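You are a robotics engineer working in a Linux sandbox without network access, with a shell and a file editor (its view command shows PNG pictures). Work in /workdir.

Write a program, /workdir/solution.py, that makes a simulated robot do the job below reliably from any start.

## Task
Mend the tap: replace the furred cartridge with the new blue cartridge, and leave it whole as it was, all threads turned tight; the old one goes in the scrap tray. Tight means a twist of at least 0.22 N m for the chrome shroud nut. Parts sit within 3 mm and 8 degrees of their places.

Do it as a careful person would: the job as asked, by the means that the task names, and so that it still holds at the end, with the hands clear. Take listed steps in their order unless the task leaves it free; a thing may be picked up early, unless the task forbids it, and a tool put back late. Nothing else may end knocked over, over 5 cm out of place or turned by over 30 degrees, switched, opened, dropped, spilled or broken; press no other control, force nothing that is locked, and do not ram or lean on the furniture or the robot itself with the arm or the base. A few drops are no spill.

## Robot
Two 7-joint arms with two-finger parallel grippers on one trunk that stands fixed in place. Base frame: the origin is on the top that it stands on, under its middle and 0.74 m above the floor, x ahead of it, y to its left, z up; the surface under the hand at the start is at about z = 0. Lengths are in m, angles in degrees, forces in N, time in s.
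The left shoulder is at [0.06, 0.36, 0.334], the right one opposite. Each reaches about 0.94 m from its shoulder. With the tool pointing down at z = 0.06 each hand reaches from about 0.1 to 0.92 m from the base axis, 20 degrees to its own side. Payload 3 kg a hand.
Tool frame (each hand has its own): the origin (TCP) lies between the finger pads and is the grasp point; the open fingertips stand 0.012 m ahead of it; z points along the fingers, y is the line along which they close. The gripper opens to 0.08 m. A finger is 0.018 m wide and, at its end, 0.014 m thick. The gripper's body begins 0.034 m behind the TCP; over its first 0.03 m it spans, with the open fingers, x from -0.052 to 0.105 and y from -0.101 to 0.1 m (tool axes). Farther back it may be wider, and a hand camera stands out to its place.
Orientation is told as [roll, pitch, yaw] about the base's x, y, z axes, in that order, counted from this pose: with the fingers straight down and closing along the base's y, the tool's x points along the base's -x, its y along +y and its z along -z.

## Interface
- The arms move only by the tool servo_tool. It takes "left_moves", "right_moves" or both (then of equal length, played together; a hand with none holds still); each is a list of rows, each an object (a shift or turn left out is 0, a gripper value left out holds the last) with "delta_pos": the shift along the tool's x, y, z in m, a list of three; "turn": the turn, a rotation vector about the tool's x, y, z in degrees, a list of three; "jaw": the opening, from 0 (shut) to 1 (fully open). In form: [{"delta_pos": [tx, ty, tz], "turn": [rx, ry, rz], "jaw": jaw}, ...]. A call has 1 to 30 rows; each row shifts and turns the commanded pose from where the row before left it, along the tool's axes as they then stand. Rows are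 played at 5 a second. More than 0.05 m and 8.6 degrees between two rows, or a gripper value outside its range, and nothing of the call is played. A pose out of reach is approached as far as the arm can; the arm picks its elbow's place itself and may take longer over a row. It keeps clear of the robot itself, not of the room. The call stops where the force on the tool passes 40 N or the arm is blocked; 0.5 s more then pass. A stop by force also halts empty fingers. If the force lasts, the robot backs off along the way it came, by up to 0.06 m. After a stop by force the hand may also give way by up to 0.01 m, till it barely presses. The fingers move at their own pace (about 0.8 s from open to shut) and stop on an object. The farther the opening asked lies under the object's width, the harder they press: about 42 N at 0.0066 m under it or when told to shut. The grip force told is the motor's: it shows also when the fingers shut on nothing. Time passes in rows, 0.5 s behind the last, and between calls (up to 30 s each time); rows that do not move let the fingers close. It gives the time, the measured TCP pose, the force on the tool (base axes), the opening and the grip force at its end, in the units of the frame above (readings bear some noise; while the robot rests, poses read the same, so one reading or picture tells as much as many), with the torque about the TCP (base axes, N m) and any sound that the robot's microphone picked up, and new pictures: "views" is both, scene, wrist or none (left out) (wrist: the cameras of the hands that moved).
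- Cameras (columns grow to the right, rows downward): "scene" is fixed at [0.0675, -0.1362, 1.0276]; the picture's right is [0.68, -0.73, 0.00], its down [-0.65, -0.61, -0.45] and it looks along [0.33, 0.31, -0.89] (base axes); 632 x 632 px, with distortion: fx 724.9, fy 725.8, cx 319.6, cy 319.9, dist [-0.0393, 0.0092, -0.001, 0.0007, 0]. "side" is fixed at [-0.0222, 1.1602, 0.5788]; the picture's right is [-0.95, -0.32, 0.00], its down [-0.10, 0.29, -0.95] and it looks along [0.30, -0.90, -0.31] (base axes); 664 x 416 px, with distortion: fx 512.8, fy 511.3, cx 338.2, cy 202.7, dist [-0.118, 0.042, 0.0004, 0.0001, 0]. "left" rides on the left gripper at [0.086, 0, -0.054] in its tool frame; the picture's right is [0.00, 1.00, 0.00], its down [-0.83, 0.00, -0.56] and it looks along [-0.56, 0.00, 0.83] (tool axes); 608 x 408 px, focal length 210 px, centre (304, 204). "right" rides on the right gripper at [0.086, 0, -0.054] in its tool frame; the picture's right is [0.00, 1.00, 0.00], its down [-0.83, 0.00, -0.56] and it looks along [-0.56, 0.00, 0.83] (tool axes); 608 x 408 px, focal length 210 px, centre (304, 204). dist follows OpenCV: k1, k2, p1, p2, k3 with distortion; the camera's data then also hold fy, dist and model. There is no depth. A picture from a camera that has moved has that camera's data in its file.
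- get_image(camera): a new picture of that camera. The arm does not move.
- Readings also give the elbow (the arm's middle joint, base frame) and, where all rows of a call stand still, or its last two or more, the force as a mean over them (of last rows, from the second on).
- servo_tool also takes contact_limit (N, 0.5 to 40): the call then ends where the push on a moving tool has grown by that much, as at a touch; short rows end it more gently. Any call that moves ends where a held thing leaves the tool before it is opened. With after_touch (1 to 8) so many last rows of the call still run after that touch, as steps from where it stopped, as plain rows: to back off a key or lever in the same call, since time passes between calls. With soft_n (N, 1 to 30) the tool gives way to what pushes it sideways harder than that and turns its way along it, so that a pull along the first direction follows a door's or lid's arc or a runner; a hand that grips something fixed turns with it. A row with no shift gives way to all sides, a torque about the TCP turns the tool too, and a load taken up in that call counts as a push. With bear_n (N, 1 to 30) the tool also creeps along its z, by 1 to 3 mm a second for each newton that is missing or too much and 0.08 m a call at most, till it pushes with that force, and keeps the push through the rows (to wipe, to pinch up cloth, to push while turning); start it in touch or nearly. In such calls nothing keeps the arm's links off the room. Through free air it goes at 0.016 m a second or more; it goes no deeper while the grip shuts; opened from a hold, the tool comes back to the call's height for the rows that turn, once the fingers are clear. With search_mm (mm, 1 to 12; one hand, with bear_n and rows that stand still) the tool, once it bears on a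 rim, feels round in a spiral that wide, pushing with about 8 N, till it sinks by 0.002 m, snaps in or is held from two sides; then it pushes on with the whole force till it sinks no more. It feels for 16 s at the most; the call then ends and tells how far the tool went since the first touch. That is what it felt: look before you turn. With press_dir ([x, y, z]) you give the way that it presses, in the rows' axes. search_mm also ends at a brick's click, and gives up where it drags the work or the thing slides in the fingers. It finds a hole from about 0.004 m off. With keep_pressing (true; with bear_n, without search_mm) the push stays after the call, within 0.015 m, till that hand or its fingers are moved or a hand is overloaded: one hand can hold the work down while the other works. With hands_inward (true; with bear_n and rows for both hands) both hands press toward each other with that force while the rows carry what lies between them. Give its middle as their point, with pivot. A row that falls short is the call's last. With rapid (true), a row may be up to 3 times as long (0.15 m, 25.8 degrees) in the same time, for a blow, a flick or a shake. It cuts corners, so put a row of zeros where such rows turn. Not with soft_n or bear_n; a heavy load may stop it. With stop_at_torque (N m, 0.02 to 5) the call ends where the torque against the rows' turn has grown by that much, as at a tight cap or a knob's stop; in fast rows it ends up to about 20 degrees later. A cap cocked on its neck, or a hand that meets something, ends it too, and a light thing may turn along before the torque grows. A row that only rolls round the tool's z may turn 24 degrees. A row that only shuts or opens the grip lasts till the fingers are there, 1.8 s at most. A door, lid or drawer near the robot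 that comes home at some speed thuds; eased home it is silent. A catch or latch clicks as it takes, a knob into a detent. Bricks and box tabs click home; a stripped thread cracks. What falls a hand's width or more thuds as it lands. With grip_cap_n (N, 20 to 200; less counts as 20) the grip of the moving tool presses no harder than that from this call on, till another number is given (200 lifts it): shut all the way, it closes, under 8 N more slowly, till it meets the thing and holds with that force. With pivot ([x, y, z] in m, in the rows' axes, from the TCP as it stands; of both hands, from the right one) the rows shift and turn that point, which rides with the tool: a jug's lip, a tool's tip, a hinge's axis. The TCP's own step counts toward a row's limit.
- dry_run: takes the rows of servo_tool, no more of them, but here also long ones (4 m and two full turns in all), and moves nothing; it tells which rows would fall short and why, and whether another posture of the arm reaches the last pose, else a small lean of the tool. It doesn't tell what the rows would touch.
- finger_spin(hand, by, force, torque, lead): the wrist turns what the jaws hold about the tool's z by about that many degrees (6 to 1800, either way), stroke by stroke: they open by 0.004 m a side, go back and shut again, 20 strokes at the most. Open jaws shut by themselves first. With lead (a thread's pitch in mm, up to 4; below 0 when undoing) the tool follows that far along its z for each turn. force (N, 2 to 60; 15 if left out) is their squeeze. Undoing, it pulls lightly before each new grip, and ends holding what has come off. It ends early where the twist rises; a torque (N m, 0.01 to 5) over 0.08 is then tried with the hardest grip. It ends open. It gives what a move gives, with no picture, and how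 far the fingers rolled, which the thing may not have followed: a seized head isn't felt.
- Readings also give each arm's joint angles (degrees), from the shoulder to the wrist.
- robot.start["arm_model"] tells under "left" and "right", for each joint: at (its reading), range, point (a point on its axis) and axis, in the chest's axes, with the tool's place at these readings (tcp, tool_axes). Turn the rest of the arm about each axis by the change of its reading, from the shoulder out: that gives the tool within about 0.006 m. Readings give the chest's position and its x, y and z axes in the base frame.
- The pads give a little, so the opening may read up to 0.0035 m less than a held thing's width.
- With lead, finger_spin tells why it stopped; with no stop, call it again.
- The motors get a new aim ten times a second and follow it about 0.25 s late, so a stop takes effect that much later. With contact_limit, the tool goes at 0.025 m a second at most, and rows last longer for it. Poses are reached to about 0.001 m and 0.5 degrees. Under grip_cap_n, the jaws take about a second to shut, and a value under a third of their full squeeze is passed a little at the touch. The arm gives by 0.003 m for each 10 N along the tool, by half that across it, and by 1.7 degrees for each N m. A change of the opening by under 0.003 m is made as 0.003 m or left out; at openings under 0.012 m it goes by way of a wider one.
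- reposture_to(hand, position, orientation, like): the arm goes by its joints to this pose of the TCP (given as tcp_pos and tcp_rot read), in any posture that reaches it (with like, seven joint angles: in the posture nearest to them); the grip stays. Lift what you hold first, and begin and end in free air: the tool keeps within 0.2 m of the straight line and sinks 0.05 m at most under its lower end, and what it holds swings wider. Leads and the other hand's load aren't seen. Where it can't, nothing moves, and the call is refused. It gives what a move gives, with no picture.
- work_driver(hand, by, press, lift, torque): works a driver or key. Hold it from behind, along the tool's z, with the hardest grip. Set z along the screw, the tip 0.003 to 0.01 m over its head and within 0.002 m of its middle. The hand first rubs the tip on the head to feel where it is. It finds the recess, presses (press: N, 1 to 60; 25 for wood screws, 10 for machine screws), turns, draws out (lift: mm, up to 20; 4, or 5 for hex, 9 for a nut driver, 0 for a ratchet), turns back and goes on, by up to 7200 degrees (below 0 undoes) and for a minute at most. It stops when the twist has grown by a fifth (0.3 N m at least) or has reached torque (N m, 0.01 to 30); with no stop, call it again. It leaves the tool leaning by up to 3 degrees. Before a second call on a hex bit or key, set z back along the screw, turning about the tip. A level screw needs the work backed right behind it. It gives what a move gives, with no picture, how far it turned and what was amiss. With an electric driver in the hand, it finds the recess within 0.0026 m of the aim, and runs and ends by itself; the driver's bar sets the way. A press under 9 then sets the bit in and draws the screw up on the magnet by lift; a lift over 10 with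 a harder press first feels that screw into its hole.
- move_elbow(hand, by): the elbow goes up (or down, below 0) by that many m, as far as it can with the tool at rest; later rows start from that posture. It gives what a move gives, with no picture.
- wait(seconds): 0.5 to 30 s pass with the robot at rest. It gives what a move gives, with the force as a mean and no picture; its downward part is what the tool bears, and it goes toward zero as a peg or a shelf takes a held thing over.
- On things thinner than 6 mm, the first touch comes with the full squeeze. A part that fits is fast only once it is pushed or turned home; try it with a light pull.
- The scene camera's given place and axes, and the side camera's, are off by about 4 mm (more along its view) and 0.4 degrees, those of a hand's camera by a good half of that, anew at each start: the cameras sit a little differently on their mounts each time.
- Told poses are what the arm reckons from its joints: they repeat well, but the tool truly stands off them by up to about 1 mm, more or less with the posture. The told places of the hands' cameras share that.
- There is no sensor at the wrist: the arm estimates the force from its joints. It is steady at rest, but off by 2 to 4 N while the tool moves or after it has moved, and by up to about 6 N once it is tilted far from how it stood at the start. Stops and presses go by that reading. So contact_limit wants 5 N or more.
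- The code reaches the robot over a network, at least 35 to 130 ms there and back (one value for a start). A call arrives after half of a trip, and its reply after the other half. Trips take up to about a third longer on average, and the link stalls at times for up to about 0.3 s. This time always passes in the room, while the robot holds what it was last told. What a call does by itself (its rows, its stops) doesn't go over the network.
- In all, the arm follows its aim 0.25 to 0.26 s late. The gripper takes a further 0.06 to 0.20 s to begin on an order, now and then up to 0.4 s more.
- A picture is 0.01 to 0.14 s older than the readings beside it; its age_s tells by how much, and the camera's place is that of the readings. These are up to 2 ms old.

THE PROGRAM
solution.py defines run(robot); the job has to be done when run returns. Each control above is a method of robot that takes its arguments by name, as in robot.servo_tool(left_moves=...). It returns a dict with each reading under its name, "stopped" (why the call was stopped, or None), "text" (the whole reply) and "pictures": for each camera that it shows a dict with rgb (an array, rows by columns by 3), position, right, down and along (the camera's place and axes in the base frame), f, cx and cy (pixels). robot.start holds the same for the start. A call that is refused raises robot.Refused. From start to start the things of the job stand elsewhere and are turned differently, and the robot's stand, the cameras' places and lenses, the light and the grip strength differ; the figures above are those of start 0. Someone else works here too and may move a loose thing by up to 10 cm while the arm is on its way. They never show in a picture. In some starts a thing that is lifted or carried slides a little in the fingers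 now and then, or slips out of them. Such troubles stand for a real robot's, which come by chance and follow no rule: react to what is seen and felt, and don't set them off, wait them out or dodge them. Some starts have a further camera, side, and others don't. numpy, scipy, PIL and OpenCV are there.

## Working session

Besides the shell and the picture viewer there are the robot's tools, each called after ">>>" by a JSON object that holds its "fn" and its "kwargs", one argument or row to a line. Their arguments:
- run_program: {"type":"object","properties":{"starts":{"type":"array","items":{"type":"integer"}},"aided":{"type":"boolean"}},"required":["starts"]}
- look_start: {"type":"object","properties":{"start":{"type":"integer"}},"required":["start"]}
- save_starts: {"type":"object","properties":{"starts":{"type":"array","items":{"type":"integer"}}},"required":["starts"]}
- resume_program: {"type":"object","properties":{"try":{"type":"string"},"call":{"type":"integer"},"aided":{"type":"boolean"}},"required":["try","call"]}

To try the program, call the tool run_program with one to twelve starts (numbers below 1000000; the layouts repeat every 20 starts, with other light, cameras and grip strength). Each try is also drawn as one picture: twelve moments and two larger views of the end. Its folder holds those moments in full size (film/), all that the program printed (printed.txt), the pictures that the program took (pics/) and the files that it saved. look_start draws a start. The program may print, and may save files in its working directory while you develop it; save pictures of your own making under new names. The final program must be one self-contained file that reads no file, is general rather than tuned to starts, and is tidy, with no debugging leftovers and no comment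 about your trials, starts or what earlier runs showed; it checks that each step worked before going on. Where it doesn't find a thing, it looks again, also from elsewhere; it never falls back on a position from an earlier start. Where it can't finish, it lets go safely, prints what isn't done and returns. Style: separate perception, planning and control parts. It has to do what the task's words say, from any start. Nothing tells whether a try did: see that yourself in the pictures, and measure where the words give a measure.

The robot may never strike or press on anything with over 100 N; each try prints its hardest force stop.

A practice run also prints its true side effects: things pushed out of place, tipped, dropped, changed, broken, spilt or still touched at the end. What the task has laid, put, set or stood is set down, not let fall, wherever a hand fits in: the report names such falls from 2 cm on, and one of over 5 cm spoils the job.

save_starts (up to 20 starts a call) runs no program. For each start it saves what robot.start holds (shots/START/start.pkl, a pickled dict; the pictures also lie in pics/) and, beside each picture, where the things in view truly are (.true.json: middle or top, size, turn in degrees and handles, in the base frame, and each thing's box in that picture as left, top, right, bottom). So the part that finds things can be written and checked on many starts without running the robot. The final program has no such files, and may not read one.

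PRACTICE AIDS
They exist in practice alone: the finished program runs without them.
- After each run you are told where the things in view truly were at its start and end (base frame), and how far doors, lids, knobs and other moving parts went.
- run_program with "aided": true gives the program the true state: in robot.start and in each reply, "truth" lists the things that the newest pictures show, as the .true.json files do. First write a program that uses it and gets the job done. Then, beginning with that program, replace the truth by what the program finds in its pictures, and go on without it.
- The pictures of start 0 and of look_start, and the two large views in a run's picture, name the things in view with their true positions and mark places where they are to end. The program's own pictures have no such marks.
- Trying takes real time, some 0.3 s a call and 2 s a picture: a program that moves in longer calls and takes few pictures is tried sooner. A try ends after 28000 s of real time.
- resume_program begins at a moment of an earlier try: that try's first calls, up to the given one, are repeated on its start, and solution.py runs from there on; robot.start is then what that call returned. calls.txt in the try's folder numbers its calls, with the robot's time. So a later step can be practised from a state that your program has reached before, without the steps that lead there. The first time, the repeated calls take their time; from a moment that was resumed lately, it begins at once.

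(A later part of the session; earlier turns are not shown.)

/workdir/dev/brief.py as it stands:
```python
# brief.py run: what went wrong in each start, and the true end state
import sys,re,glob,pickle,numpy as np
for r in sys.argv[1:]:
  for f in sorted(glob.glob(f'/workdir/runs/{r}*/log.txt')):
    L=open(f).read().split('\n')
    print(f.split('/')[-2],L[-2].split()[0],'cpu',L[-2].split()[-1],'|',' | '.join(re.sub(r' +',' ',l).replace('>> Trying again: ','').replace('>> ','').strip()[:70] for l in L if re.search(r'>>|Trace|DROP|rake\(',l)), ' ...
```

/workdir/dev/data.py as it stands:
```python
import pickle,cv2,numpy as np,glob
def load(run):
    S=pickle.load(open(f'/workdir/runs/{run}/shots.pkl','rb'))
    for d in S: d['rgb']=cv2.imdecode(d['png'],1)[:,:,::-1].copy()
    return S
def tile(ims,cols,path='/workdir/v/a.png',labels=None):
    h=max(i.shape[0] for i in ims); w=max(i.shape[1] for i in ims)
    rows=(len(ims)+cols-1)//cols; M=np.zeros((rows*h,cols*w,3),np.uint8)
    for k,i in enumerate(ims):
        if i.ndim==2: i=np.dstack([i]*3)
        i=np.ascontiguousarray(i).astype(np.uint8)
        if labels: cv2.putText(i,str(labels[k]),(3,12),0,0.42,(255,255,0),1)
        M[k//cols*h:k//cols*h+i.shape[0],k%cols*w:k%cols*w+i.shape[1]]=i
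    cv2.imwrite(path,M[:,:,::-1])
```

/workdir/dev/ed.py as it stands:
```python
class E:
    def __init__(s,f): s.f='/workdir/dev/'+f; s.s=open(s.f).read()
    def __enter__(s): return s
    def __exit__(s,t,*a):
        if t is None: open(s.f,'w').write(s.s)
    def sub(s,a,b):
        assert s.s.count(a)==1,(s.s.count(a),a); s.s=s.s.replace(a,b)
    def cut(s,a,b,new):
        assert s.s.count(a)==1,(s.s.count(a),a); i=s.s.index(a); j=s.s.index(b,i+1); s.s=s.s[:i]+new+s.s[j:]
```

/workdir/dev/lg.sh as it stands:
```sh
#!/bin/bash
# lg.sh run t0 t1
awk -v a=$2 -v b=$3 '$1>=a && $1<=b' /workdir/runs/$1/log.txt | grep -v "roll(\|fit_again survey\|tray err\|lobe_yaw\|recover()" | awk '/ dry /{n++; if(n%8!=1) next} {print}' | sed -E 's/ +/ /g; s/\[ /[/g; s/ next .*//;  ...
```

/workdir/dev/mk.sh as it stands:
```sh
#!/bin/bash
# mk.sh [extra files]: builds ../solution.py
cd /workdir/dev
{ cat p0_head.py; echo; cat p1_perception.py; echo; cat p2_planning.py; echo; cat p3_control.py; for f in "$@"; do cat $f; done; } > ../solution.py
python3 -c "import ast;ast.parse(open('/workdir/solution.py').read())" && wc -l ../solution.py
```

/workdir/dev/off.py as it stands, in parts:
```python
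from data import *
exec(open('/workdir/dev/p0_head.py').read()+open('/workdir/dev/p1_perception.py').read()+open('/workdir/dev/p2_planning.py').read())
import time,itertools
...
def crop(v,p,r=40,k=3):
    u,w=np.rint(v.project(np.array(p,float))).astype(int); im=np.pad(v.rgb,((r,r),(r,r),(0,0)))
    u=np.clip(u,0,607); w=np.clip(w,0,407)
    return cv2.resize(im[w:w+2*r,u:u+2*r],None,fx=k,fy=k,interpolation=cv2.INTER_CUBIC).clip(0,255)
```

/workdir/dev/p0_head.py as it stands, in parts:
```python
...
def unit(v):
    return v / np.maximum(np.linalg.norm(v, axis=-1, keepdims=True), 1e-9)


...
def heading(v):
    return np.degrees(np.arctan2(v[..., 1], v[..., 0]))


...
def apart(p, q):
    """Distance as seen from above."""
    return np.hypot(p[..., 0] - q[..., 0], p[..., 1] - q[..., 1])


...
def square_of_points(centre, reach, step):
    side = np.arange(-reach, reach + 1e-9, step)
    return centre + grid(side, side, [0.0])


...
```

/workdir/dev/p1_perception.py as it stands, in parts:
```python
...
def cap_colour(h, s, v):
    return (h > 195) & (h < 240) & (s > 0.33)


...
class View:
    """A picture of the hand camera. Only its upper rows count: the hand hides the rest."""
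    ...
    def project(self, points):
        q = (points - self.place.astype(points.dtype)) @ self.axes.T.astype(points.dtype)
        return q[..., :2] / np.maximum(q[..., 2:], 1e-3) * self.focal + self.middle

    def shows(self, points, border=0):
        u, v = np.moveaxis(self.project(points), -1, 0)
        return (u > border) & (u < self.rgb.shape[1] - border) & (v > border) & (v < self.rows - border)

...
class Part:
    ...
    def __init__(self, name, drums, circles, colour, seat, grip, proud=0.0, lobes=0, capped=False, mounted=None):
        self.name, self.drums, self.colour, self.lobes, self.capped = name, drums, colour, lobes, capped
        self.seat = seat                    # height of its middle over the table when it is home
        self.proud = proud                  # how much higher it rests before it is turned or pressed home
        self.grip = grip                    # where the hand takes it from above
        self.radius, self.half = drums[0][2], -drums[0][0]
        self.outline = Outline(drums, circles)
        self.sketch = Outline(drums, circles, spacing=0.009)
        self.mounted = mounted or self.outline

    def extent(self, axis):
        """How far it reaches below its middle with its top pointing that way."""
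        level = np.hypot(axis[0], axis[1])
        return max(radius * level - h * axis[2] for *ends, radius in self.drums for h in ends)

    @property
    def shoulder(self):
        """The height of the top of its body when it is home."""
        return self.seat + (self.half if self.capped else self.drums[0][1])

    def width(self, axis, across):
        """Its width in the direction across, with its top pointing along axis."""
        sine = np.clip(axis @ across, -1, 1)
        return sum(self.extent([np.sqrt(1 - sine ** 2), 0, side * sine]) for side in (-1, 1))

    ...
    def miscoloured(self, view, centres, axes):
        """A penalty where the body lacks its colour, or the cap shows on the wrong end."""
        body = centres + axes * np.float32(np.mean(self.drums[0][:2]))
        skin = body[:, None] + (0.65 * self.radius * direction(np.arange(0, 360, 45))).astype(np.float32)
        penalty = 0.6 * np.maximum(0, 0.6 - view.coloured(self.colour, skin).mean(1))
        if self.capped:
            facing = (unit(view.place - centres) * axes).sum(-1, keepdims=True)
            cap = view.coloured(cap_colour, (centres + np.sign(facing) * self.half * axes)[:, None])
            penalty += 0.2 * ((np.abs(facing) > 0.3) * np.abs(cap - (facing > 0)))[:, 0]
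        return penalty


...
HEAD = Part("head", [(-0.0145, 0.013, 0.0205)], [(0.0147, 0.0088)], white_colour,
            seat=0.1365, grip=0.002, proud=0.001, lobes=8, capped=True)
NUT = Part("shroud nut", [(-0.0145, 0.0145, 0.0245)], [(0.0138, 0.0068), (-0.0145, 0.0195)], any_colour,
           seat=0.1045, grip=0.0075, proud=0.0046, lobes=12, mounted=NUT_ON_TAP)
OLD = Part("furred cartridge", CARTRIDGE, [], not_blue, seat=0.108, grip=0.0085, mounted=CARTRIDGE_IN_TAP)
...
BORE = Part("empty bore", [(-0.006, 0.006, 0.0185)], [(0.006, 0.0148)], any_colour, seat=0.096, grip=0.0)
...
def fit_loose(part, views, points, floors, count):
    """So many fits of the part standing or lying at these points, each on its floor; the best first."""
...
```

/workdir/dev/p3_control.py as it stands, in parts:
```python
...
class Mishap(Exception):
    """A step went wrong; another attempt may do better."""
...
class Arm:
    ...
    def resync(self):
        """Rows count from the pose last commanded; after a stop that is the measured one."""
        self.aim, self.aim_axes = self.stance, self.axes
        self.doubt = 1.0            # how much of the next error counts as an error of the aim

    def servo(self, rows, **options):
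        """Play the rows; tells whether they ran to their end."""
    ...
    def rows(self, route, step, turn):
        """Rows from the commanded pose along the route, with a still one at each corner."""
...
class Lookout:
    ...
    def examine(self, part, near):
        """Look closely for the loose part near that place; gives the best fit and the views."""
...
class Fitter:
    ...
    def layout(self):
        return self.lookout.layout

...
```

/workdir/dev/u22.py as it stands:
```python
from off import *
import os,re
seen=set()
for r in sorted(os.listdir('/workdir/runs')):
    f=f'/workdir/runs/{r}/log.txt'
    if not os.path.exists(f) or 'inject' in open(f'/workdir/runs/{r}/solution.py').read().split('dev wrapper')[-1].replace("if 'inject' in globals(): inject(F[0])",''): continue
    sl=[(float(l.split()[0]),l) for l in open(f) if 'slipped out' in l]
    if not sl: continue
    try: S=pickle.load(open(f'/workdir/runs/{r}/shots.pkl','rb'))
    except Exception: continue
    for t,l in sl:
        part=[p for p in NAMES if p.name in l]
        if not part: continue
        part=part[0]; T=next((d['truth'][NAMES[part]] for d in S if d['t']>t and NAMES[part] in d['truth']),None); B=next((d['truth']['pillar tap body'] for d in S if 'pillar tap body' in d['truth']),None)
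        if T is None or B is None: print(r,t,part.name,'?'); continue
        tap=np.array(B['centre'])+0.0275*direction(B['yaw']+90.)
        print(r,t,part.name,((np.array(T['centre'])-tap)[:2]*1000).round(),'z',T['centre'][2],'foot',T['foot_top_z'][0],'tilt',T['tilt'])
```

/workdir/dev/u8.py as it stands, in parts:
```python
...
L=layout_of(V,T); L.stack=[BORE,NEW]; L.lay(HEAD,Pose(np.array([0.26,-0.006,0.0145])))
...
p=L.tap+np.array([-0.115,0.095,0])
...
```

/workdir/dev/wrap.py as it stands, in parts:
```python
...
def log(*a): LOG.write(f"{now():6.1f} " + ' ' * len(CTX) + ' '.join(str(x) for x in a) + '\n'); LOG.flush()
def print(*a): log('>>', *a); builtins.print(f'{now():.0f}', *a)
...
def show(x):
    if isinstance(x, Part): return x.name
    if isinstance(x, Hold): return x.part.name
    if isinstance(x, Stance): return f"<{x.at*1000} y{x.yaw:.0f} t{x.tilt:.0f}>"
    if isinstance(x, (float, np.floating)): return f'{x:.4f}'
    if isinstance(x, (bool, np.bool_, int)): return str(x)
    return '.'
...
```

>>> {"fn": "run_program", "kwargs": {
  "starts": [49,58,59,60,61,62,63,64,65,66,67,68],
  "aided": true
}}

```text
start 49: the program ran to its end; ended at 1084 s after 611 calls; force stops 0; side effects: none; picture: runs/049_start49/film.png
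truly, at the start (base frame, m): blue cartridge middle [0.233, 0.045, 0.042], turned 122.0 degrees; chrome shroud nut middle [0.385, -0.03, 0.104], turned -90.0 degrees; white tap head middle [0.385, -0.03, 0.137], turned -90.0 degrees; scrap top [0.391, 0.134, 0.016], turned -142.0 degrees; pillar tap leaflet middle [0.614, 0.095, 0.133], turned -88.0 degrees; yellow t-shirt middle [0.437, -0.295, 0.022], its own corners (two of the hem, then the upper outer ends) [[0.386, -0.318, 0.003], [0.441, -0.289, 0.002], [0.469, -0.357, 0.001], [0.393, -0.18, 0.002]], the middle of its top edge [0.482, -0.26, 0.002], 22% lying open; scrap tray middle [0.391, 0.134, 0.023], turned -142.0 degrees; pillar tap body middle [0.357, -0.03, 0.057], turned -90.0 degrees
truly, at the end (base frame, m): blue cartridge middle [0.386, -0.03, 0.108], turned 101.0 degrees; chrome shroud nut middle [0.385, -0.03, 0.104], turned 1.0 degrees; white tap head middle [0.385, -0.03, 0.137], turned -91.0 degrees; furred cartridge middle [0.39, 0.134, 0.046], turned -79.0 degrees; scrap top [0.391, 0.134, 0.016], turned -142.0 degrees; scrap tray middle [0.391, 0.134, 0.023], turned -142.0 degrees; tap parts board middle [0.355, 0.065, 0.006], turned -90.0 degrees; pillar tap body middle [0.357, -0.03, 0.057], turned -90.0 degrees; pillar tap leaflet middle [0.614, 0.095, 0.133], turned -88.0 degrees
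107 Trying again: the head slipped out of the fingers.
226 Trying again: the head slipped out of the fingers.
592 Trying again: the furred cartridge slipped out of the fingers.
735 Trying again: the shroud nut slipped out of the fingers.
1084 The tap is mended.

start 58: the program ran to its end; ended at 697 s after 377 calls; force stops 0; side effects: none; picture: runs/049_start58/film.png
truly, at the start (base frame, m): blue cartridge middle [0.186, 0.09, 0.014], turned -87.0 degrees; chrome shroud nut middle [0.385, -0.03, 0.104], turned -90.0 degrees; white tap head middle [0.385, -0.03, 0.137], turned -90.0 degrees; scrap top [0.393, 0.141, 0.016], turned -138.0 degrees; pillar tap leaflet middle [0.613, 0.099, 0.133], turned -92.0 degrees; scrap tray middle [0.393, 0.141, 0.023], turned -138.0 degrees; yellow t-shirt middle [0.437, -0.295, 0.022], its own corners (two of the hem, then the upper outer ends) [[0.386, -0.318, 0.003], [0.441, -0.289, 0.002], [0.469, -0.357, 0.001], [0.393, -0.18, 0.002]], the middle of its top edge [0.482, -0.26, 0.002], 22% lying open; tap parts board middle [0.355, 0.065, 0.006], turned -90.0 degrees; pillar tap body middle [0.357, -0.03, 0.057], turned -90.0 degrees
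truly, at the end (base frame, m): blue cartridge middle [0.385, -0.03, 0.108], turned 34.0 degrees; chrome shroud nut middle [0.385, -0.03, 0.104], turned 12.0 degrees; white tap head middle [0.385, -0.03, 0.137], turned -90.0 degrees; furred cartridge middle [0.393, 0.142, 0.046], turned -79.0 degrees; scrap top [0.393, 0.141, 0.016], turned -138.0 degrees; scrap tray middle [0.393, 0.141, 0.023], turned -138.0 degrees; tap parts board middle [0.355, 0.065, 0.006], turned -90.0 degrees; pillar tap leaflet middle [0.613, 0.099, 0.133], turned -92.0 degrees; pillar tap body middle [0.357, -0.03, 0.057], turned -90.0 degrees
697 The tap is mended.

start 59: the program ran to its end; ended at 639 s after 350 calls; force stops 0; side effects: none; picture: runs/049_start59/film.png
truly, at the start (base frame, m): blue cartridge middle [0.182, 0.223, 0.042], turned -3.0 degrees; chrome shroud nut middle [0.335, 0.12, 0.104], turned -90.0 degrees; white tap head middle [0.335, 0.12, 0.137], turned -90.0 degrees; scrap top [0.365, 0.325, 0.016], turned -90.0 degrees; pillar tap leaflet middle [0.563, 0.234, 0.133], turned -87.0 degrees; pillar tap body middle [0.307, 0.12, 0.057], turned -90.0 degrees; yellow t-shirt middle [0.387, -0.145, 0.022], its own corners (two of the hem, then the upper outer ends) [[0.337, -0.168, 0.003], [0.391, -0.139, 0.002], [0.419, -0.207, 0.001], [0.343, -0.03, 0.002]], the middle of its top edge [0.432, -0.11, 0.002], 22% lying open; scrap tray middle [0.365, 0.325, 0.023], turned -90.0 degrees
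truly, at the end (base frame, m): chrome shroud nut middle [0.335, 0.12, 0.104], turned -166.0 degrees; white tap head middle [0.335, 0.12, 0.137], turned -99.0 degrees; furred cartridge middle [0.365, 0.325, 0.046], turned -84.0 degrees; scrap top [0.365, 0.325, 0.016], turned -90.0 degrees; scrap tray middle [0.365, 0.325, 0.023], turned -90.0 degrees; pillar tap leaflet middle [0.563, 0.234, 0.133], turned -87.0 degrees; tap parts board middle [0.305, 0.215, 0.006], turned -90.0 degrees; pillar tap body middle [0.307, 0.12, 0.057], turned -90.0 degrees
639 The tap is mended.

start 60: the program ran to its end; ended at 612 s after 337 calls; force stops 0; side effects: none; picture: runs/049_start60/film.png
truly, at the start (base frame, m): blue cartridge middle [0.259, 0.135, 0.042], turned -175.0 degrees; chrome shroud nut middle [0.385, -0.03, 0.104], turned -90.0 degrees; white tap head middle [0.385, -0.03, 0.137], turned -90.0 degrees; scrap top [0.403, 0.132, 0.016], turned 150.0 degrees; pillar tap leaflet middle [0.613, 0.029, 0.133], turned -92.0 degrees; scrap tray middle [0.403, 0.132, 0.023], turned 150.0 degrees; yellow t-shirt middle [0.437, -0.295, 0.022], its own corners (two of the hem, then the upper outer ends) [[0.386, -0.318, 0.003], [0.441, -0.289, 0.002], [0.469, -0.357, 0.001], [0.393, -0.18, 0.002]], the middle of its top edge [0.482, -0.26, 0.002], 22% lying open; pillar tap body middle [0.357, -0.03, 0.057], turned -90.0 degrees; tap parts board middle [0.355, 0.065, 0.006], turned -90.0 degrees
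truly, at the end (base frame, m): blue cartridge middle [0.385, -0.029, 0.108], turned 162.0 degrees; chrome shroud nut middle [0.386, -0.029, 0.104], turned -1.0 degrees; white tap head middle [0.386, -0.029, 0.137], turned -90.0 degrees; furred cartridge middle [0.403, 0.133, 0.046], turned -80.0 degrees; scrap top [0.403, 0.132, 0.016], turned 150.0 degrees; scrap tray middle [0.403, 0.132, 0.023], turned 150.0 degrees; tap parts board middle [0.355, 0.065, 0.006], turned -90.0 degrees; pillar tap leaflet middle [0.613, 0.029, 0.133], turned -92.0 degrees; pillar tap body middle [0.358, -0.029, 0.057], turned -90.0 degrees
612 The tap is mended.

start 61: the program ran to its end; ended at 614 s after 336 calls; force stops 0; side effects: none; picture: runs/049_start61/film.png
truly, at the start (base frame, m): blue cartridge middle [0.305, 0.202, 0.042], turned -149.0 degrees; chrome shroud nut middle [0.385, -0.03, 0.104], turned -90.0 degrees; white tap head middle [0.385, -0.03, 0.137], turned -90.0 degrees; scrap top [0.415, 0.175, 0.016], turned -90.0 degrees; pillar tap leaflet middle [0.614, 0.073, 0.133], turned -91.0 degrees; yellow t-shirt middle [0.437, -0.295, 0.022], its own corners (two of the hem, then the upper outer ends) [[0.386, -0.318, 0.003], [0.441, -0.289, 0.002], [0.469, -0.357, 0.001], [0.393, -0.18, 0.002]], the middle of its top edge [0.482, -0.26, 0.002], 22% lying open; scrap tray middle [0.415, 0.175, 0.023], turned -90.0 degrees; pillar tap body middle [0.357, -0.03, 0.057], turned -90.0 degrees
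truly, at the end (base frame, m): blue cartridge middle [0.386, -0.03, 0.108], turned -170.0 degrees; chrome shroud nut middle [0.386, -0.03, 0.104], turned -5.0 degrees; white tap head middle [0.386, -0.03, 0.137], turned -89.0 degrees; furred cartridge middle [0.416, 0.175, 0.046], turned -79.0 degrees; scrap top [0.415, 0.175, 0.016], turned -90.0 degrees; scrap tray middle [0.415, 0.175, 0.023], turned -90.0 degrees; tap parts board middle [0.355, 0.065, 0.006], turned -90.0 degrees; pillar tap leaflet middle [0.614, 0.073, 0.133], turned -91.0 degrees; pillar tap body middle [0.358, -0.03, 0.057], turned -90.0 degrees
truly, parts that move: east sash window slides from 0 (shut) to 450 (open) mm: 0 at the start, 0 to 0 on the way, 0 at the end
614 The tap is mended.

start 62: the program ran to its end; ended at 659 s after 362 calls; force stops 0; side effects: none; picture: runs/049_start62/film.png
truly, at the start (base frame, m): blue cartridge middle [0.236, 0.041, 0.042], turned 125.0 degrees; chrome shroud nut middle [0.385, -0.03, 0.104], turned -90.0 degrees; white tap head middle [0.385, -0.03, 0.137], turned -90.0 degrees; scrap top [0.358, 0.155, 0.016], turned 70.0 degrees; yellow t-shirt middle [0.437, -0.295, 0.022], its own corners (two of the hem, then the upper outer ends) [[0.386, -0.318, 0.003], [0.441, -0.289, 0.002], [0.469, -0.357, 0.001], [0.393, -0.18, 0.002]], the middle of its top edge [0.482, -0.26, 0.002], 22% lying open; pillar tap leaflet middle [0.614, 0.086, 0.133], turned -91.0 degrees; scrap tray middle [0.358, 0.155, 0.023], turned 70.0 degrees; folded green t-shirt middle [0.435, -0.56, 0.031], turned -89.0 degrees
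truly, at the end (base frame, m): blue cartridge middle [0.386, -0.029, 0.108], turned 103.0 degrees; chrome shroud nut middle [0.386, -0.029, 0.104], turned -2.0 degrees; white tap head middle [0.386, -0.029, 0.137], turned -90.0 degrees; furred cartridge middle [0.359, 0.156, 0.046], turned -83.0 degrees; scrap top [0.358, 0.155, 0.016], turned 70.0 degrees; scrap tray middle [0.358, 0.155, 0.023], turned 70.0 degrees; tap parts board middle [0.355, 0.065, 0.006], turned -90.0 degrees; pillar tap body middle [0.358, -0.029, 0.057], turned -90.0 degrees; pillar tap leaflet middle [0.614, 0.086, 0.133], turned -91.0 degrees
262 Trying again: the furred cartridge slipped out of the fingers.
658 The tap is mended.

start 63: the program ran to its end; ended at 747 s after 408 calls; force stops 0; side effects: none; picture: runs/049_start63/film.png
truly, at the start (base frame, m): blue cartridge middle [0.234, 0.164, 0.042], turned 159.0 degrees; chrome shroud nut middle [0.385, -0.03, 0.104], turned -90.0 degrees; white tap head middle [0.385, -0.03, 0.137], turned -90.0 degrees; scrap top [0.415, 0.175, 0.016], turned -90.0 degrees; pillar tap leaflet middle [0.608, 0.023, 0.133], turned -88.0 degrees; scrap tray middle [0.415, 0.175, 0.023], turned -90.0 degrees; tap parts board middle [0.355, 0.065, 0.006], turned -90.0 degrees; yellow t-shirt middle [0.437, -0.295, 0.022], its own corners (two of the hem, then the upper outer ends) [[0.386, -0.318, 0.003], [0.441, -0.289, 0.002], [0.469, -0.357, 0.001], [0.393, -0.18, 0.002]], the middle of its top edge [0.482, -0.26, 0.002], 22% lying open; pillar tap body middle [0.357, -0.03, 0.057], turned -90.0 degrees; east sash window middle [1.015, -0.05, 0.552], slid to 0.0 (shut 0.0, open 0.45)
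truly, at the end (base frame, m): blue cartridge middle [0.386, -0.03, 0.108], turned 125.0 degrees; chrome shroud nut middle [0.385, -0.03, 0.104], turned 90.0 degrees; white tap head middle [0.385, -0.03, 0.137], turned -91.0 degrees; furred cartridge middle [0.416, 0.175, 0.046], turned -79.0 degrees; scrap top [0.415, 0.175, 0.016], turned -90.0 degrees; scrap tray middle [0.415, 0.175, 0.023], turned -90.0 degrees; tap parts board middle [0.355, 0.065, 0.006], turned -90.0 degrees; pillar tap leaflet middle [0.608, 0.023, 0.133], turned -88.0 degrees; pillar tap body middle [0.358, -0.03, 0.057], turned -90.0 degrees
truly, parts that move: east sash window slides from 0 (shut) to 450 (open) mm: 0 at the start, 0 to 0 on the way, 0 at the end
246 Trying again: the shroud nut slipped out of the fingers.
393 Trying again: the blue cartridge slipped out of the fingers.
747 The tap is mended.

start 64: the program ran to its end; ended at 632 s after 337 calls; force stops 0; side effects: none; picture: runs/049_start64/film.png
truly, at the start (base frame, m): blue cartridge middle [0.255, 0.096, 0.042], turned 136.0 degrees; chrome shroud nut middle [0.385, -0.03, 0.104], turned -90.0 degrees; white tap head middle [0.385, -0.03, 0.137], turned -90.0 degrees; scrap top [0.343, 0.193, 0.016], turned -168.0 degrees; yellow t-shirt middle [0.437, -0.295, 0.022], its own corners (two of the hem, then the upper outer ends) [[0.387, -0.318, 0.003], [0.441, -0.289, 0.002], [0.469, -0.357, 0.001], [0.393, -0.18, 0.002]], the middle of its top edge [0.482, -0.26, 0.002], 22% lying open; pillar tap leaflet middle [0.613, 0.124, 0.133], turned -90.0 degrees; scrap tray middle [0.343, 0.193, 0.023], turned -168.0 degrees; tap parts board middle [0.355, 0.065, 0.006], turned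 -90.0 degrees; pillar tap body middle [0.357, -0.03, 0.057], turned -90.0 degrees
truly, at the end (base frame, m): blue cartridge middle [0.387, -0.029, 0.108], turned 115.0 degrees; chrome shroud nut middle [0.386, -0.029, 0.104], turned 1.0 degrees; white tap head middle [0.386, -0.029, 0.137], turned -90.0 degrees; furred cartridge middle [0.345, 0.193, 0.046], turned -73.0 degrees; scrap top [0.343, 0.194, 0.016], turned -168.0 degrees; scrap tray middle [0.343, 0.194, 0.023], turned -168.0 degrees; tap parts board middle [0.355, 0.065, 0.006], turned -90.0 degrees; pillar tap body middle [0.358, -0.029, 0.057], turned -90.0 degrees; pillar tap leaflet middle [0.613, 0.124, 0.133], turned -90.0 degrees
632 The tap is mended.

start 65: the program ran to its end; ended at 703 s after 381 calls; force stops 0; side effects: none; picture: runs/049_start65/film.png
truly, at the start (base frame, m): blue cartridge middle [0.231, 0.11, 0.042], turned -49.0 degrees; chrome shroud nut middle [0.385, -0.03, 0.104], turned -90.0 degrees; white tap head middle [0.385, -0.03, 0.137], turned -90.0 degrees; scrap top [0.415, 0.175, 0.016], turned -90.0 degrees; pillar tap leaflet middle [0.609, 0.112, 0.133], turned -91.0 degrees; yellow t-shirt middle [0.437, -0.295, 0.022], its own corners (two of the hem, then the upper outer ends) [[0.386, -0.318, 0.003], [0.441, -0.289, 0.002], [0.469, -0.357, 0.001], [0.393, -0.18, 0.002]], the middle of its top edge [0.482, -0.26, 0.002], 22% lying open; scrap tray middle [0.415, 0.175, 0.023], turned -90.0 degrees; pillar tap body middle [0.357, -0.03, 0.057], turned -90.0 degrees
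truly, at the end (base frame, m): blue cartridge middle [0.386, -0.03, 0.108], turned -74.0 degrees; chrome shroud nut middle [0.386, -0.03, 0.104], turned 28.0 degrees; white tap head middle [0.386, -0.03, 0.137], turned -91.0 degrees; furred cartridge middle [0.417, 0.175, 0.046], turned -80.0 degrees; scrap top [0.415, 0.175, 0.016], turned -90.0 degrees; scrap tray middle [0.415, 0.175, 0.023], turned -90.0 degrees; tap parts board middle [0.355, 0.065, 0.006], turned -90.0 degrees; pillar tap leaflet middle [0.609, 0.112, 0.133], turned -91.0 degrees; pillar tap body middle [0.358, -0.03, 0.057], turned -90.0 degrees
truly, parts that move: radiator bleed knob turns from 0 (shut) to 180 (open) degrees: -0 at the start, -0 to -0 on the way, -0 at the end
555 Trying again: the head slipped out of the fingers.
703 The tap is mended.

start 66: the program ran to its end; ended at 633 s after 341 calls; force stops 0; side effects: none; picture: runs/049_start66/film.png
truly, at the start (base frame, m): blue cartridge middle [0.291, 0.144, 0.042], turned -144.0 degrees; chrome shroud nut middle [0.385, -0.03, 0.104], turned -90.0 degrees; white tap head middle [0.385, -0.03, 0.137], turned -90.0 degrees; scrap top [0.4, 0.131, 0.016], turned -98.0 degrees; pillar tap leaflet middle [0.608, 0.105, 0.133], turned -92.0 degrees; scrap tray middle [0.4, 0.131, 0.023], turned -98.0 degrees; yellow t-shirt middle [0.437, -0.295, 0.022], its own corners (two of the hem, then the upper outer ends) [[0.386, -0.318, 0.003], [0.441, -0.289, 0.002], [0.469, -0.357, 0.001], [0.393, -0.18, 0.002]], the middle of its top edge [0.482, -0.26, 0.002], 22% lying open; pillar tap body middle [0.357, -0.03, 0.057], turned -90.0 degrees; tap parts board middle [0.355, 0.065, 0.006], turned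 -90.0 degrees
truly, at the end (base frame, m): blue cartridge middle [0.386, -0.03, 0.108], turned -164.0 degrees; chrome shroud nut middle [0.386, -0.03, 0.104], turned 150.0 degrees; white tap head middle [0.386, -0.03, 0.137], turned -90.0 degrees; furred cartridge middle [0.4, 0.13, 0.046], turned -80.0 degrees; scrap top [0.4, 0.131, 0.016], turned -98.0 degrees; scrap tray middle [0.4, 0.131, 0.023], turned -98.0 degrees; pillar tap leaflet middle [0.608, 0.105, 0.133], turned -92.0 degrees; tap parts board middle [0.355, 0.065, 0.006], turned -90.0 degrees; pillar tap body middle [0.358, -0.03, 0.057], turned -90.0 degrees; shortbread packet middle [0.41, 0.26, -0.145], turned -90.0 degrees; green tea carton middle [0.49, 0.265, -0.151], turned -90.0 degrees; mini purple jam jar middle [0.325, 0.265, -0.161], turned -90.0 degrees; gold coffee capsule middle [0.24, 0.26, -0.168], turned -90.0 degrees
633 The tap is mended.

start 67: the program ran to its end; ended at 689 s after 382 calls; force stops 0; side effects: none; picture: runs/049_start67/film.png
truly, at the start (base frame, m): blue cartridge middle [0.227, 0.162, 0.042], turned 89.0 degrees; chrome shroud nut middle [0.385, -0.03, 0.104], turned -90.0 degrees; white tap head middle [0.385, -0.03, 0.137], turned -90.0 degrees; scrap top [0.415, 0.175, 0.016], turned -90.0 degrees; pillar tap leaflet middle [0.6, 0.11, 0.133], turned -89.0 degrees; pillar tap body middle [0.357, -0.03, 0.057], turned -90.0 degrees; yellow t-shirt middle [0.437, -0.295, 0.022], its own corners (two of the hem, then the upper outer ends) [[0.386, -0.318, 0.003], [0.441, -0.289, 0.002], [0.469, -0.357, 0.001], [0.393, -0.18, 0.002]], the middle of its top edge [0.482, -0.26, 0.002], 22% lying open; scrap tray middle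 [0.415, 0.175, 0.023], turned -90.0 degrees
truly, at the end (base frame, m): blue cartridge middle [0.385, -0.03, 0.108], turned 57.0 degrees; chrome shroud nut middle [0.385, -0.03, 0.104], turned -1.0 degrees; white tap head middle [0.385, -0.03, 0.137], turned -90.0 degrees; furred cartridge middle [0.415, 0.176, 0.046], turned -79.0 degrees; scrap top [0.415, 0.175, 0.016], turned -90.0 degrees; scrap tray middle [0.415, 0.175, 0.023], turned -90.0 degrees; tap parts board middle [0.355, 0.065, 0.006], turned -90.0 degrees; pillar tap leaflet middle [0.6, 0.11, 0.133], turned -89.0 degrees; pillar tap body middle [0.357, -0.03, 0.057], turned -90.0 degrees
truly, parts that move: radiator bleed knob turns from 0 (shut) to 180 (open) degrees: -0 at the start, -0 to -0 on the way, -0 at the end
350 Trying again: the blue cartridge slipped out of the fingers.
689 The tap is mended.

start 68: the program ran to its end; ended at 780 s after 542 calls; force stops 0; side effects: none; picture: runs/049_start68/film.png
truly, at the start (base frame, m): blue cartridge middle [0.267, 0.383, 0.042], turned -9.0 degrees; chrome shroud nut middle [0.385, 0.17, 0.104], turned -90.0 degrees; white tap head middle [0.385, 0.17, 0.137], turned -90.0 degrees; scrap top [0.415, 0.375, 0.016], turned -90.0 degrees; pillar tap leaflet middle [0.607, 0.277, 0.133], turned -87.0 degrees; scrap tray middle [0.415, 0.375, 0.023], turned -90.0 degrees; yellow t-shirt middle [0.437, -0.095, 0.022], its own corners (two of the hem, then the upper outer ends) [[0.387, -0.118, 0.003], [0.441, -0.089, 0.002], [0.469, -0.157, 0.001], [0.393, 0.02, 0.002]], the middle of its top edge [0.482, -0.06, 0.002], 22% lying open; pillar tap body middle [0.357, 0.17, 0.057], turned -90.0 degrees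; tap parts board middle [0.355, 0.265, 0.006], turned -90.0 degrees
truly, at the end (base frame, m): blue cartridge middle [0.386, 0.171, 0.108], turned -47.0 degrees; chrome shroud nut middle [0.386, 0.171, 0.104], turned 42.0 degrees; white tap head middle [0.386, 0.171, 0.137], turned -89.0 degrees; furred cartridge middle [0.395, 0.345, 0.046], turned -84.0 degrees; scrap top [0.415, 0.375, 0.016], turned -90.0 degrees; scrap tray middle [0.415, 0.375, 0.023], turned -90.0 degrees; tap parts board middle [0.355, 0.265, 0.006], turned -90.0 degrees; pillar tap leaflet middle [0.607, 0.277, 0.133], turned -87.0 degrees; pillar tap body middle [0.358, 0.171, 0.057], turned -90.0 degrees
71 Trying again: the hand was stopped on its way.
415 Trying again: the shroud nut isn't where it was.
780 The tap is mended.
```

```bash
cd /workdir/dev; cp ../solution.py /tmp/sol049.py; mkdir -p keep; cp p?_*.py keep/; ./py u22.py | grep "^049"; ./py brief.py 049; ./lg.sh 049_start49 100 440 140 | grep -v "dry\|fit_again\|feel_down\|NUT at" | head -60
```

```text
049_start49 106.9 head [-286.  -15.] z 0.015 foot 0.0 tilt 180
049_start49 225.6 head [-211.   76.] z 0.021 foot -0.004 tilt 90
049_start49 592.2 furred cartridge [1. 0.] z 0.108 foot 0.078 tilt 0
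049_start49 734.8 shroud nut [-202.  137.] z 0.015 foot 0.0 tilt 0
049_start62 261.6 furred cartridge [ 1. -1.] z 0.108 foot 0.078 tilt 0
049_start63 246.5 shroud nut [1. 0.] z 0.109 foot 0.094 tilt 0
049_start63 392.7 blue cartridge [-152.  194.] z 0.042 foot 0.012 tilt 0
049_start65 555.3 head [-134.    0.] z 0.027 foot 0.012 tilt 0
049_start67 350.4 blue cartridge [-122.  151.] z 0.042 foot 0.012 tilt 0
049_start49 1083.8 cpu 62 | 106.9 the head slipped out of the fingers. | 225.6 the head slipped out of the fingers. | 592.2 the furred cartridge slipped out of the fingers. | 734.8 the shroud nut slipped out of the fingers. | 1083.8 The tap is mended. | rearr 6
049_start58 696.8 cpu 32 | 696.8 The tap is mended. | rearr 1
049_start59 638.8 cpu 26 | 638.8 The tap is mended. | rearr 1
049_start60 611.7 cpu 23 | 611.7 The tap is mended. | rearr 0
049_start61 613.8 cpu 24 | 613.8 The tap is mended. | rearr 0
049_start62 658.5 cpu 25 | 261.6 the furred cartridge slipped out of the fingers. | 658.5 The tap is mended. | rearr 0
049_start63 747.4 cpu 36 | 246.5 the shroud nut slipped out of the fingers. | 392.7 the blue cartridge slipped out of the fingers. | 747.4 The tap is mended. | rearr 0
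049_start64 631.8 cpu 24 | 631.8 The tap is mended. | rearr 0
049_start65 702.9 cpu 33 | 555.3 the head slipped out of the fingers. | 702.9 The tap is mended. | rearr 1
049_start66 633.3 cpu 24 | 633.3 The tap is mended. | rearr 0
049_start67 689.3 cpu 35 | 350.4 the blue cartridge slipped out of the fingers. | 689.3 The tap is mended. | rearr 0
049_start68 779.9 cpu 42 | 71.2 the hand was stopped on its way. | 414.7 the shroud nut isn't where it was. | 779.9 The tap is mended. | rearr 2
 100.0 shut_on(head) -> . <[384.7 -29.8 138.3] y91 t-0> w 42.1 F [-0.9 0. 0.2]
 100.0 note [384.7 -30.1 175. ] ['heard: pop']
 103.4 set_down(<[170. -50. 16.5] y91 t0>)
 103.4 note [170.6 -50.6 143.6] ['heard: thud', 'stopped in row 13 (right hand): the held thing left the tool; the commanded pose is now the
 106.9 >> Trying again: the head slipped out of the fingers.
 111.3 take_off(head)
 139.5 fit_loose locate head at [97.1 -45.7 13. ] lean 180 score 0.58 err [-0.9 -0.7 -2. ] tilt 180
 144.0 reposture [24.9 -56.4 37.2 148.3 30.5 82.9 23.2] -> [71.3 -43.3 1.9 150.3 1.5 73. 52.1] None
 155.9 fit_loose examine head at [97.4 -45.2 13. ] lean 180 score 0.50 err [-0.6 -0.2 -2. ] tilt 180
 155.9 fit_askew examine head at [97.9 -45.3 15. ] lean 178 score 0.62 err [-0.1 -0.3 0. ] tilt 180 
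 165.8 fit_loose examine head at [97.3 -45.3 13. ] lean 180 score 0.51 err [-0.7 -0.3 -2. ] tilt 180
 165.8 fit_askew examine head at [97.7 -45.7 15.1] lean 179 score 0.62 err [-0.3 -0.7 0.1] tilt 180 
 165.8 rearrange(head,.,.)
 165.8 take_loose(head,.,.,<[97.9 -45.7 22.6] y18 t45>)
 178.1 shut_on(head) -> . <[97.7 -45.9 21.9] y18 t45> w 40.3 F [1.4 -1.8 -0.2]
 179.7 set_down(<[194.8 -20.8 25.6] y198 t-29>)
 196.4 reposture [103.5 -27.5 -39.4 132.4 5.2 87.9 -129.3] -> [98. -25.5 -34.8 132.4 7.3 88.2 -131.7] None
 206.1 fit_loose examine head at [198.7 -21.5 20.5] lean 90 score 0.64 err [-0.3 0.5 -0.5] tilt 90
 206.1 rearrange(head,.,.)
 206.1 take_loose(head,.,.,<[194.9 -22.6 21.5] y17 t-23>)
 220.1 shut_on(head) -> . <[194.9 -22.8 22.2] y16 t-23> w 41.0 F [-2. 0.7 1.2]
 221.9 set_down(<[178.2 -50.5 26.3] y32 t40>)
 221.9 note [177.4 -50.5 78.7] ['heard: thud', 'stopped in row 16 (right hand): the held thing left the tool; the commanded pose is now the 
 225.6 >> Trying again: the head slipped out of the fingers.
 230.5 take_off(head)
 232.3 reposture [-4.2 -30. 52.9 127.4 28.7 113.6 6.1] -> [89. -19.4 -28.1 129.8 12.2 101.9 32.5] None
 248.8 reposture [104.4 -12.4 -56.5 118.9 -11.2 68.2 -92.4] -> [44. -6.7 0. 119.2 0. 67.3 -101.1] None
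 266.5 fit_loose locate head at [174.2 46.2 20.5] lean 90 score 0.56 err [0.2 0.2 -0.5] tilt 90
 271.0 reposture [22.7 -56.5 34.6 149.7 28.4 82.6 75.3] -> [47.7 -47.4 16.4 151.1 12.4 75.6 91.8] None
 281.5 fit_loose examine head at [174.6 46.8 20.5] lean 90 score 0.53 err [0.6 0.8 -0.5] tilt 90
 281.5 fit_askew examine head at [173.6 45.4 21.4] lean 96 score 0.60 err [-0.4 -0.6 0.4] tilt 90 
 290.8 fit_loose examine head at [174.6 46.8 20.5] lean 90 score 0.58 err [0.6 0.8 -0.5] tilt 90
 290.8 rearrange(head,.,.)
 290.8 take_loose(head,.,.,<[177.4 49.7 20.5] y45 t0>)
 301.0 shut_on(head) -> . <[177.5 50.4 20. ] y46 t-0> w 40.0 F [-0.9 0.3 0.9]
 302.6 set_down(<[172.8 -47.2 20.5] y45 t0>)
 320.1 fit_loose examine head at [168.7 -49.6 20.5] lean 90 score 0.65 err [0.7 1.4 -0.5] tilt 90
 320.1 rearrange(head,.,.)
 320.1 take_loose(head,.,.,<[171.5 -46.7 20.5] y46 t30>)
 331.9 shut_on(head) -> . <[171.6 -46.2 20.8] y46 t30> w 41.0 F [0.2 -0.9 -0.1]
 333.7 set_down(<[177.7 -21.7 25.8] y136 t-33>)
 353.4 fit_loose examine head at [184.8 -27. 13. ] lean 180 score 0.57 err [-0.2 0. -2. ] tilt 180
 353.4 fit_askew examine head at [184.6 -27.3 14.9] lean 178 score 0.67 err [-0.4 -0.3 -0.1] tilt 180 
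 353.4 rearrange(head,.,.)
 353.4 take_loose(head,.,.,<[184.7 -27.5 22.5] y224 t45>)
 369.2 shut_on(head) -> . <[184.7 -26.7 23.3] y224 t45> w 40.3 F [-1.3 1.8 1.7]
 371.1 set_down(<[194.3 -37.5 25.8] y209 t-28>)
 391.0 fit_loose examine head at [199.2 -36. 20.5] lean 90 score 0.59 err [0.2 0. -0.5] tilt 85
 391.0 fit_askew examine head at [198.3 -36.7 21.4] lean 86 score 0.71 err [-0.7 -0.7 0.4] tilt 85 
 391.0 rearrange(head,.,.)
 391.0 take_loose(head,.,.,<[194.9 -38.7 25. ] y31 t-23>)
 402.0 shut_on(head) -> . <[195.5 -38.6 24.8] y31 t-23> w 40.7 F [-0.7 0.3 0.7]
 403.6 set_down(<[188.8 -31.5 27.7] y31 t35>)
 417.0 reposture [5.1 -24.9 46.6 126.7 25.9 106. 12. ] -> [86.9 -18.6 -25.3 128.5 10.7 97.8 32.6] None
 429.1 fit_loose examine head at [186.5 -33.5 14.5] lean 0 score 0.68 err [-0.5 -0.5 -0.5] tilt 0
 429.1 take_off(NUT)
```

```bash
cd /workdir/dev; cat > /tmp/b.py <<'E'
from off import *
S=load('049_start49')
ims=[];L=[]
for d in S:
    if 140<d['t']<430 and 'examine(' in d['tag'] and 'white tap head' in d['truth']:
        v=View(d,S[-1]['mount']); x=d['truth']['white tap head']; p=np.array(x['centre'])
        if v.shows(p): ims.append(crop(v,p,36,3)); L.append(f"{d['t']:.0f} t{x['tilt']}")
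tile(ims,9,labels=L)
E
./py /tmp/b.py && echo ok
```

```text
ok
```

View /workdir/v/a.png

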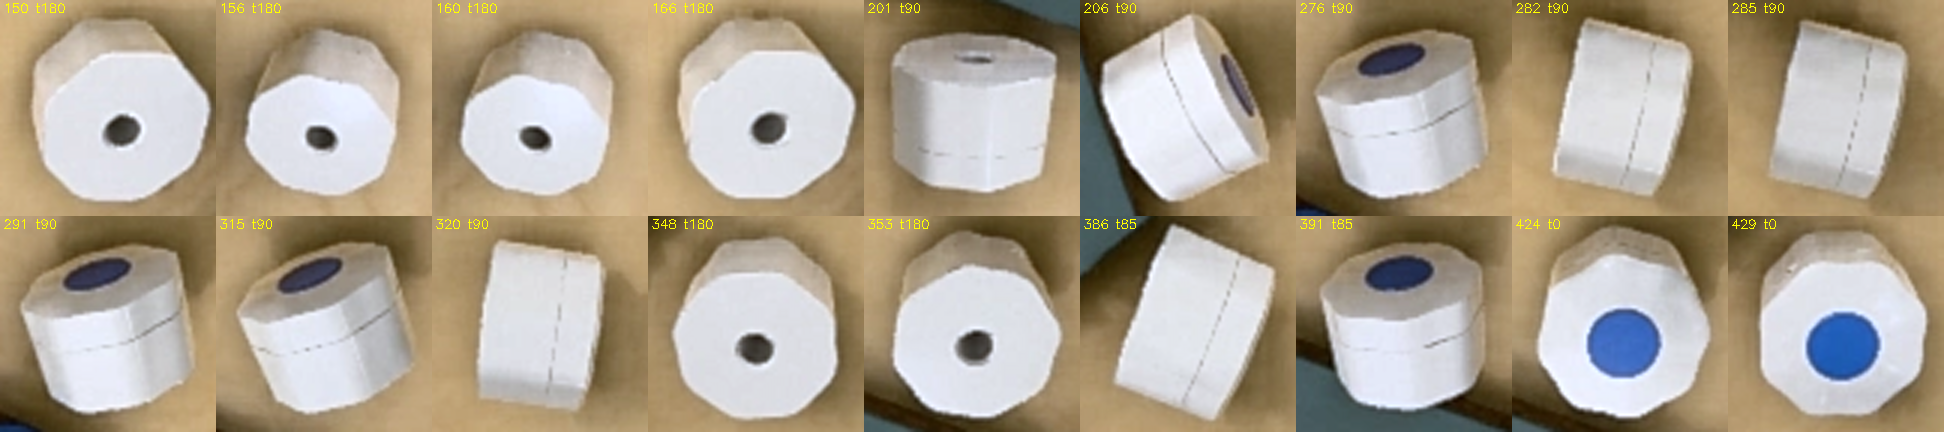

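```bash
cd /workdir/dev; cat > /tmp/e.py <<'E'
from ed import *
with E('p1_perception.py') as e:
    e.sub("return (h > 195) & (h < 240) & (s > 0.33)","return (h > 195) & (h < 290) & (s > 0.2)")
    e.sub('''        self.radius, self.half = drums[0][2], -drums[0][0]
''','''        self.radius, self.half = drums[0][2], -drums[0][0]
        self.rims = [(height, radius) for *ends, radius in drums for height in ends] + circles
        self.shoulder = seat + max(h for h, radius in self.rims if radius > 0.008)      # its top, spindle aside
''')
    e.sub("for *ends, radius in self.drums for h in ends)","for h, radius in self.rims)")
    e.cut('''    @property
    def shoulder(self):''','''    def width(self''','')
E
./py /tmp/e.py; cat > /tmp/b.py <<'E'
from off import *
print([round(p.shoulder,4) for p in (HEAD,NUT,OLD,BORE)])
for run in ('049_start49','048_start40','042_start40'):
  S=load(run)
  for tag,g in itertools.groupby(S,key=lambda d:d['tag']):
    g=list(g)
    if not tag.endswith('examine(head,.)'): continue
    for i in range(0,len(g)-1,2):
        x=g[i]['truth'].get('white tap head') or g[i+1]['truth'].get('white tap head')
        if not x or x['tilt']<45: continue
        V=[View(d,S[-1]['mount']) for d in g[i:i+2]]; c=np.array(x['centre']); P=square_of_points(c,0.009,0.003)
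        F=fit_loose(HEAD,V,P,np.full(len(P),c[2]-(0.021 if x['tilt']<120 else 0.0147)),4); f=F[0]
        rev=max([q.score for q in F if q.axis@f.axis<-0.5] or [0]); s=''
        for v in V:
            fa=unit(v.place-f.centre)@f.axis; u=np.rint(v.project(f.centre+np.sign(fa)*0.0145*f.axis)).astype(int); s+=f' facing {fa:.2f} hsv {v.hsv[:,min(u[1],254),u[0]]}'
        print(run[-2:],round(g[i]['t']),x['tilt'],f'head {heading(f.axis):.0f} lean {f.lean:.0f} {f.score:.2f} rev {rev:.2f}',s)
E
./py /tmp/b.py | head -24
```

```text
[0.1512, 0.119, 0.114, 0.102]
49 150 180 head 0 lean 180 0.60 rev 0.00  facing -0.89 hsv [48.26  0.12  0.26] facing -0.82 hsv [39.8   0.12  0.24]
49 160 180 head 0 lean 180 0.61 rev 0.00  facing -0.82 hsv [34.05  0.17  0.23] facing -0.89 hsv [45.3   0.08  0.27]
49 201 90 head -164 lean 90 0.63 rev 0.47  facing -0.38 hsv [303.81   0.01   0.6 ] facing 0.22 hsv [293.26   0.12   0.37]
49 276 90 head -136 lean 90 0.61 rev 0.53  facing 0.41 hsv [246.44   0.32   0.25] facing -0.06 hsv [36.55  0.07  0.84]
49 285 90 head -136 lean 90 0.63 rev 0.54  facing -0.06 hsv [29.54  0.14  0.68] facing 0.40 hsv [246.06   0.29   0.29]
49 315 90 head -134 lean 90 0.64 rev 0.55  facing 0.39 hsv [240.44   0.25   0.31] facing -0.02 hsv [259.26   0.01   0.9 ]
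49 348 180 head 0 lean 180 0.66 rev 0.00  facing -0.91 hsv [37.5   0.17  0.23] facing -0.91 hsv [42.65  0.11  0.24]
49 386 85 head -150 lean 90 0.59 rev 0.47  facing -0.13 hsv [38.76  0.32  0.45] facing 0.43 hsv [226.2    0.56   0.32]
40 180 90 head 91 lean 90 0.53 rev 0.51  facing -0.26 hsv [220.99   0.52   0.49] facing -0.28 hsv [220.65   0.5    0.4 ]
40 190 90 head 91 lean 90 0.55 rev 0.51  facing -0.28 hsv [214.96   0.62   0.39] facing -0.26 hsv [217.51   0.59   0.43]
40 227 90 head -15 lean 90 0.61 rev 0.50  facing 0.41 hsv [221.96   0.72   0.47] facing -0.11 hsv [35.12  0.43  0.49]
40 135 90 head -90 lean 90 0.55 rev 0.45  facing 0.32 hsv [213.62   0.91   0.4 ] facing 0.04 hsv [219.79   0.09   0.54]
40 144 90 head -90 lean 90 0.60 rev 0.53  facing 0.03 hsv [226.79   0.11   0.67] facing 0.32 hsv [213.93   0.91   0.41]
40 554 90 head -91 lean 90 0.56 rev 0.48  facing 0.03 hsv [226.7    0.06   0.69] facing 0.32 hsv [212.91   0.93   0.39]
40 576 90 head -88 lean 90 0.56 rev 0.48  facing 0.34 hsv [212.01   0.92   0.38] facing 0.00 hsv [232.05   0.06   0.59]
40 597 90 head 90 lean 90 0.53 rev 0.52  facing -0.30 hsv [216.19   0.76   0.43] facing -0.24 hsv [218.96   0.64   0.43]
40 617 90 head 91 lean 90 0.56 rev 0.55  facing -0.09 hsv [219.4    0.07   0.64] facing -0.30 hsv [213.19   0.92   0.42]
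40 640 90 head -88 lean 90 0.60 rev 0.47  facing 0.47 hsv [211.31   0.97   0.42] facing -0.05 hsv [23.5   0.06  0.52]
40 666 90 head 93 lean 90 0.51 rev 0.51  facing -0.23 hsv [218.25   0.45   0.39] facing -0.18 hsv [222.75   0.22   0.57]
40 687 90 head 90 lean 90 0.55 rev 0.53  facing -0.13 hsv [237.02   0.13   0.58] facing -0.27 hsv [215.72   0.82   0.38]
40 710 90 head -88 lean 90 0.55 rev 0.45  facing 0.48 hsv [211.79   0.97   0.42] facing -0.09 hsv [222.76   0.06   0.31]
```

```bash
cd /workdir/dev; sed -i 's/penalty += 0.2 \* ((np.abs(facing) > 0.3) \*/penalty += 0.2 * ((np.abs(facing) > 0.2) */' p1_perception.py; cat > drop2.py <<'E'

def inject(f):
    A = f.arm; rng = np.random.default_rng(int(abs(A.robot.start['right_tcp_pos'][0]) * 1e4 + np.asarray(A.robot.start['pictures']['right']['rgb']).sum() % 1000))
    done = set(); servo = A.servo; when = {}
    def lossy(rows, **k):
        key = A.hold and (A.hold.part.name, CTX[0])
        if key and key not in done and not k and not any('rearrange' in c for c in CTX):
            r = when.setdefault(key, rng.uniform(0.0, 0.11) if rng.random() < 0.6 else -1)
            at, R = A.aim.at.copy(), A.aim_axes.copy()
            for i, row in enumerate(rows[:27]):
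                if not row: continue
                d0 = apart(at, f.layout.tap); at = at + R @ row.get('delta_pos', np.zeros(3)); R = R @ Rotation.from_rotvec(row.get('turn', [0, 0, 0]), degrees=True).as_matrix()
                if (d0 - r) * (apart(at, f.layout.tap) - r) < 0:
                    done.add(key); hold, A.hold = A.hold, None
                    servo(rows[:i] + [dict(row, jaw=min(1, (2 * hold.part.radius + 0.01) / 0.08))] + rows[i + 1:i + 2])
                    log('DROP', key, show(A.stance)); servo([{}] * 3)
                    A.resync(); raise Mishap(f'INJECTED: the {hold.part.name} slipped out')
        return servo(rows, **k)
    A.servo = lossy
E
sed -i "s/if not os.path.exists(f) or 'inject' in open.*continue/if not os.path.exists(f) or r[:3] not in sys.argv[1:]: continue/; s/^import os,re/import os,re,sys/" u22.py; ./mk.sh wrap.py drop2.py
```

```text
1683 ../solution.py
```

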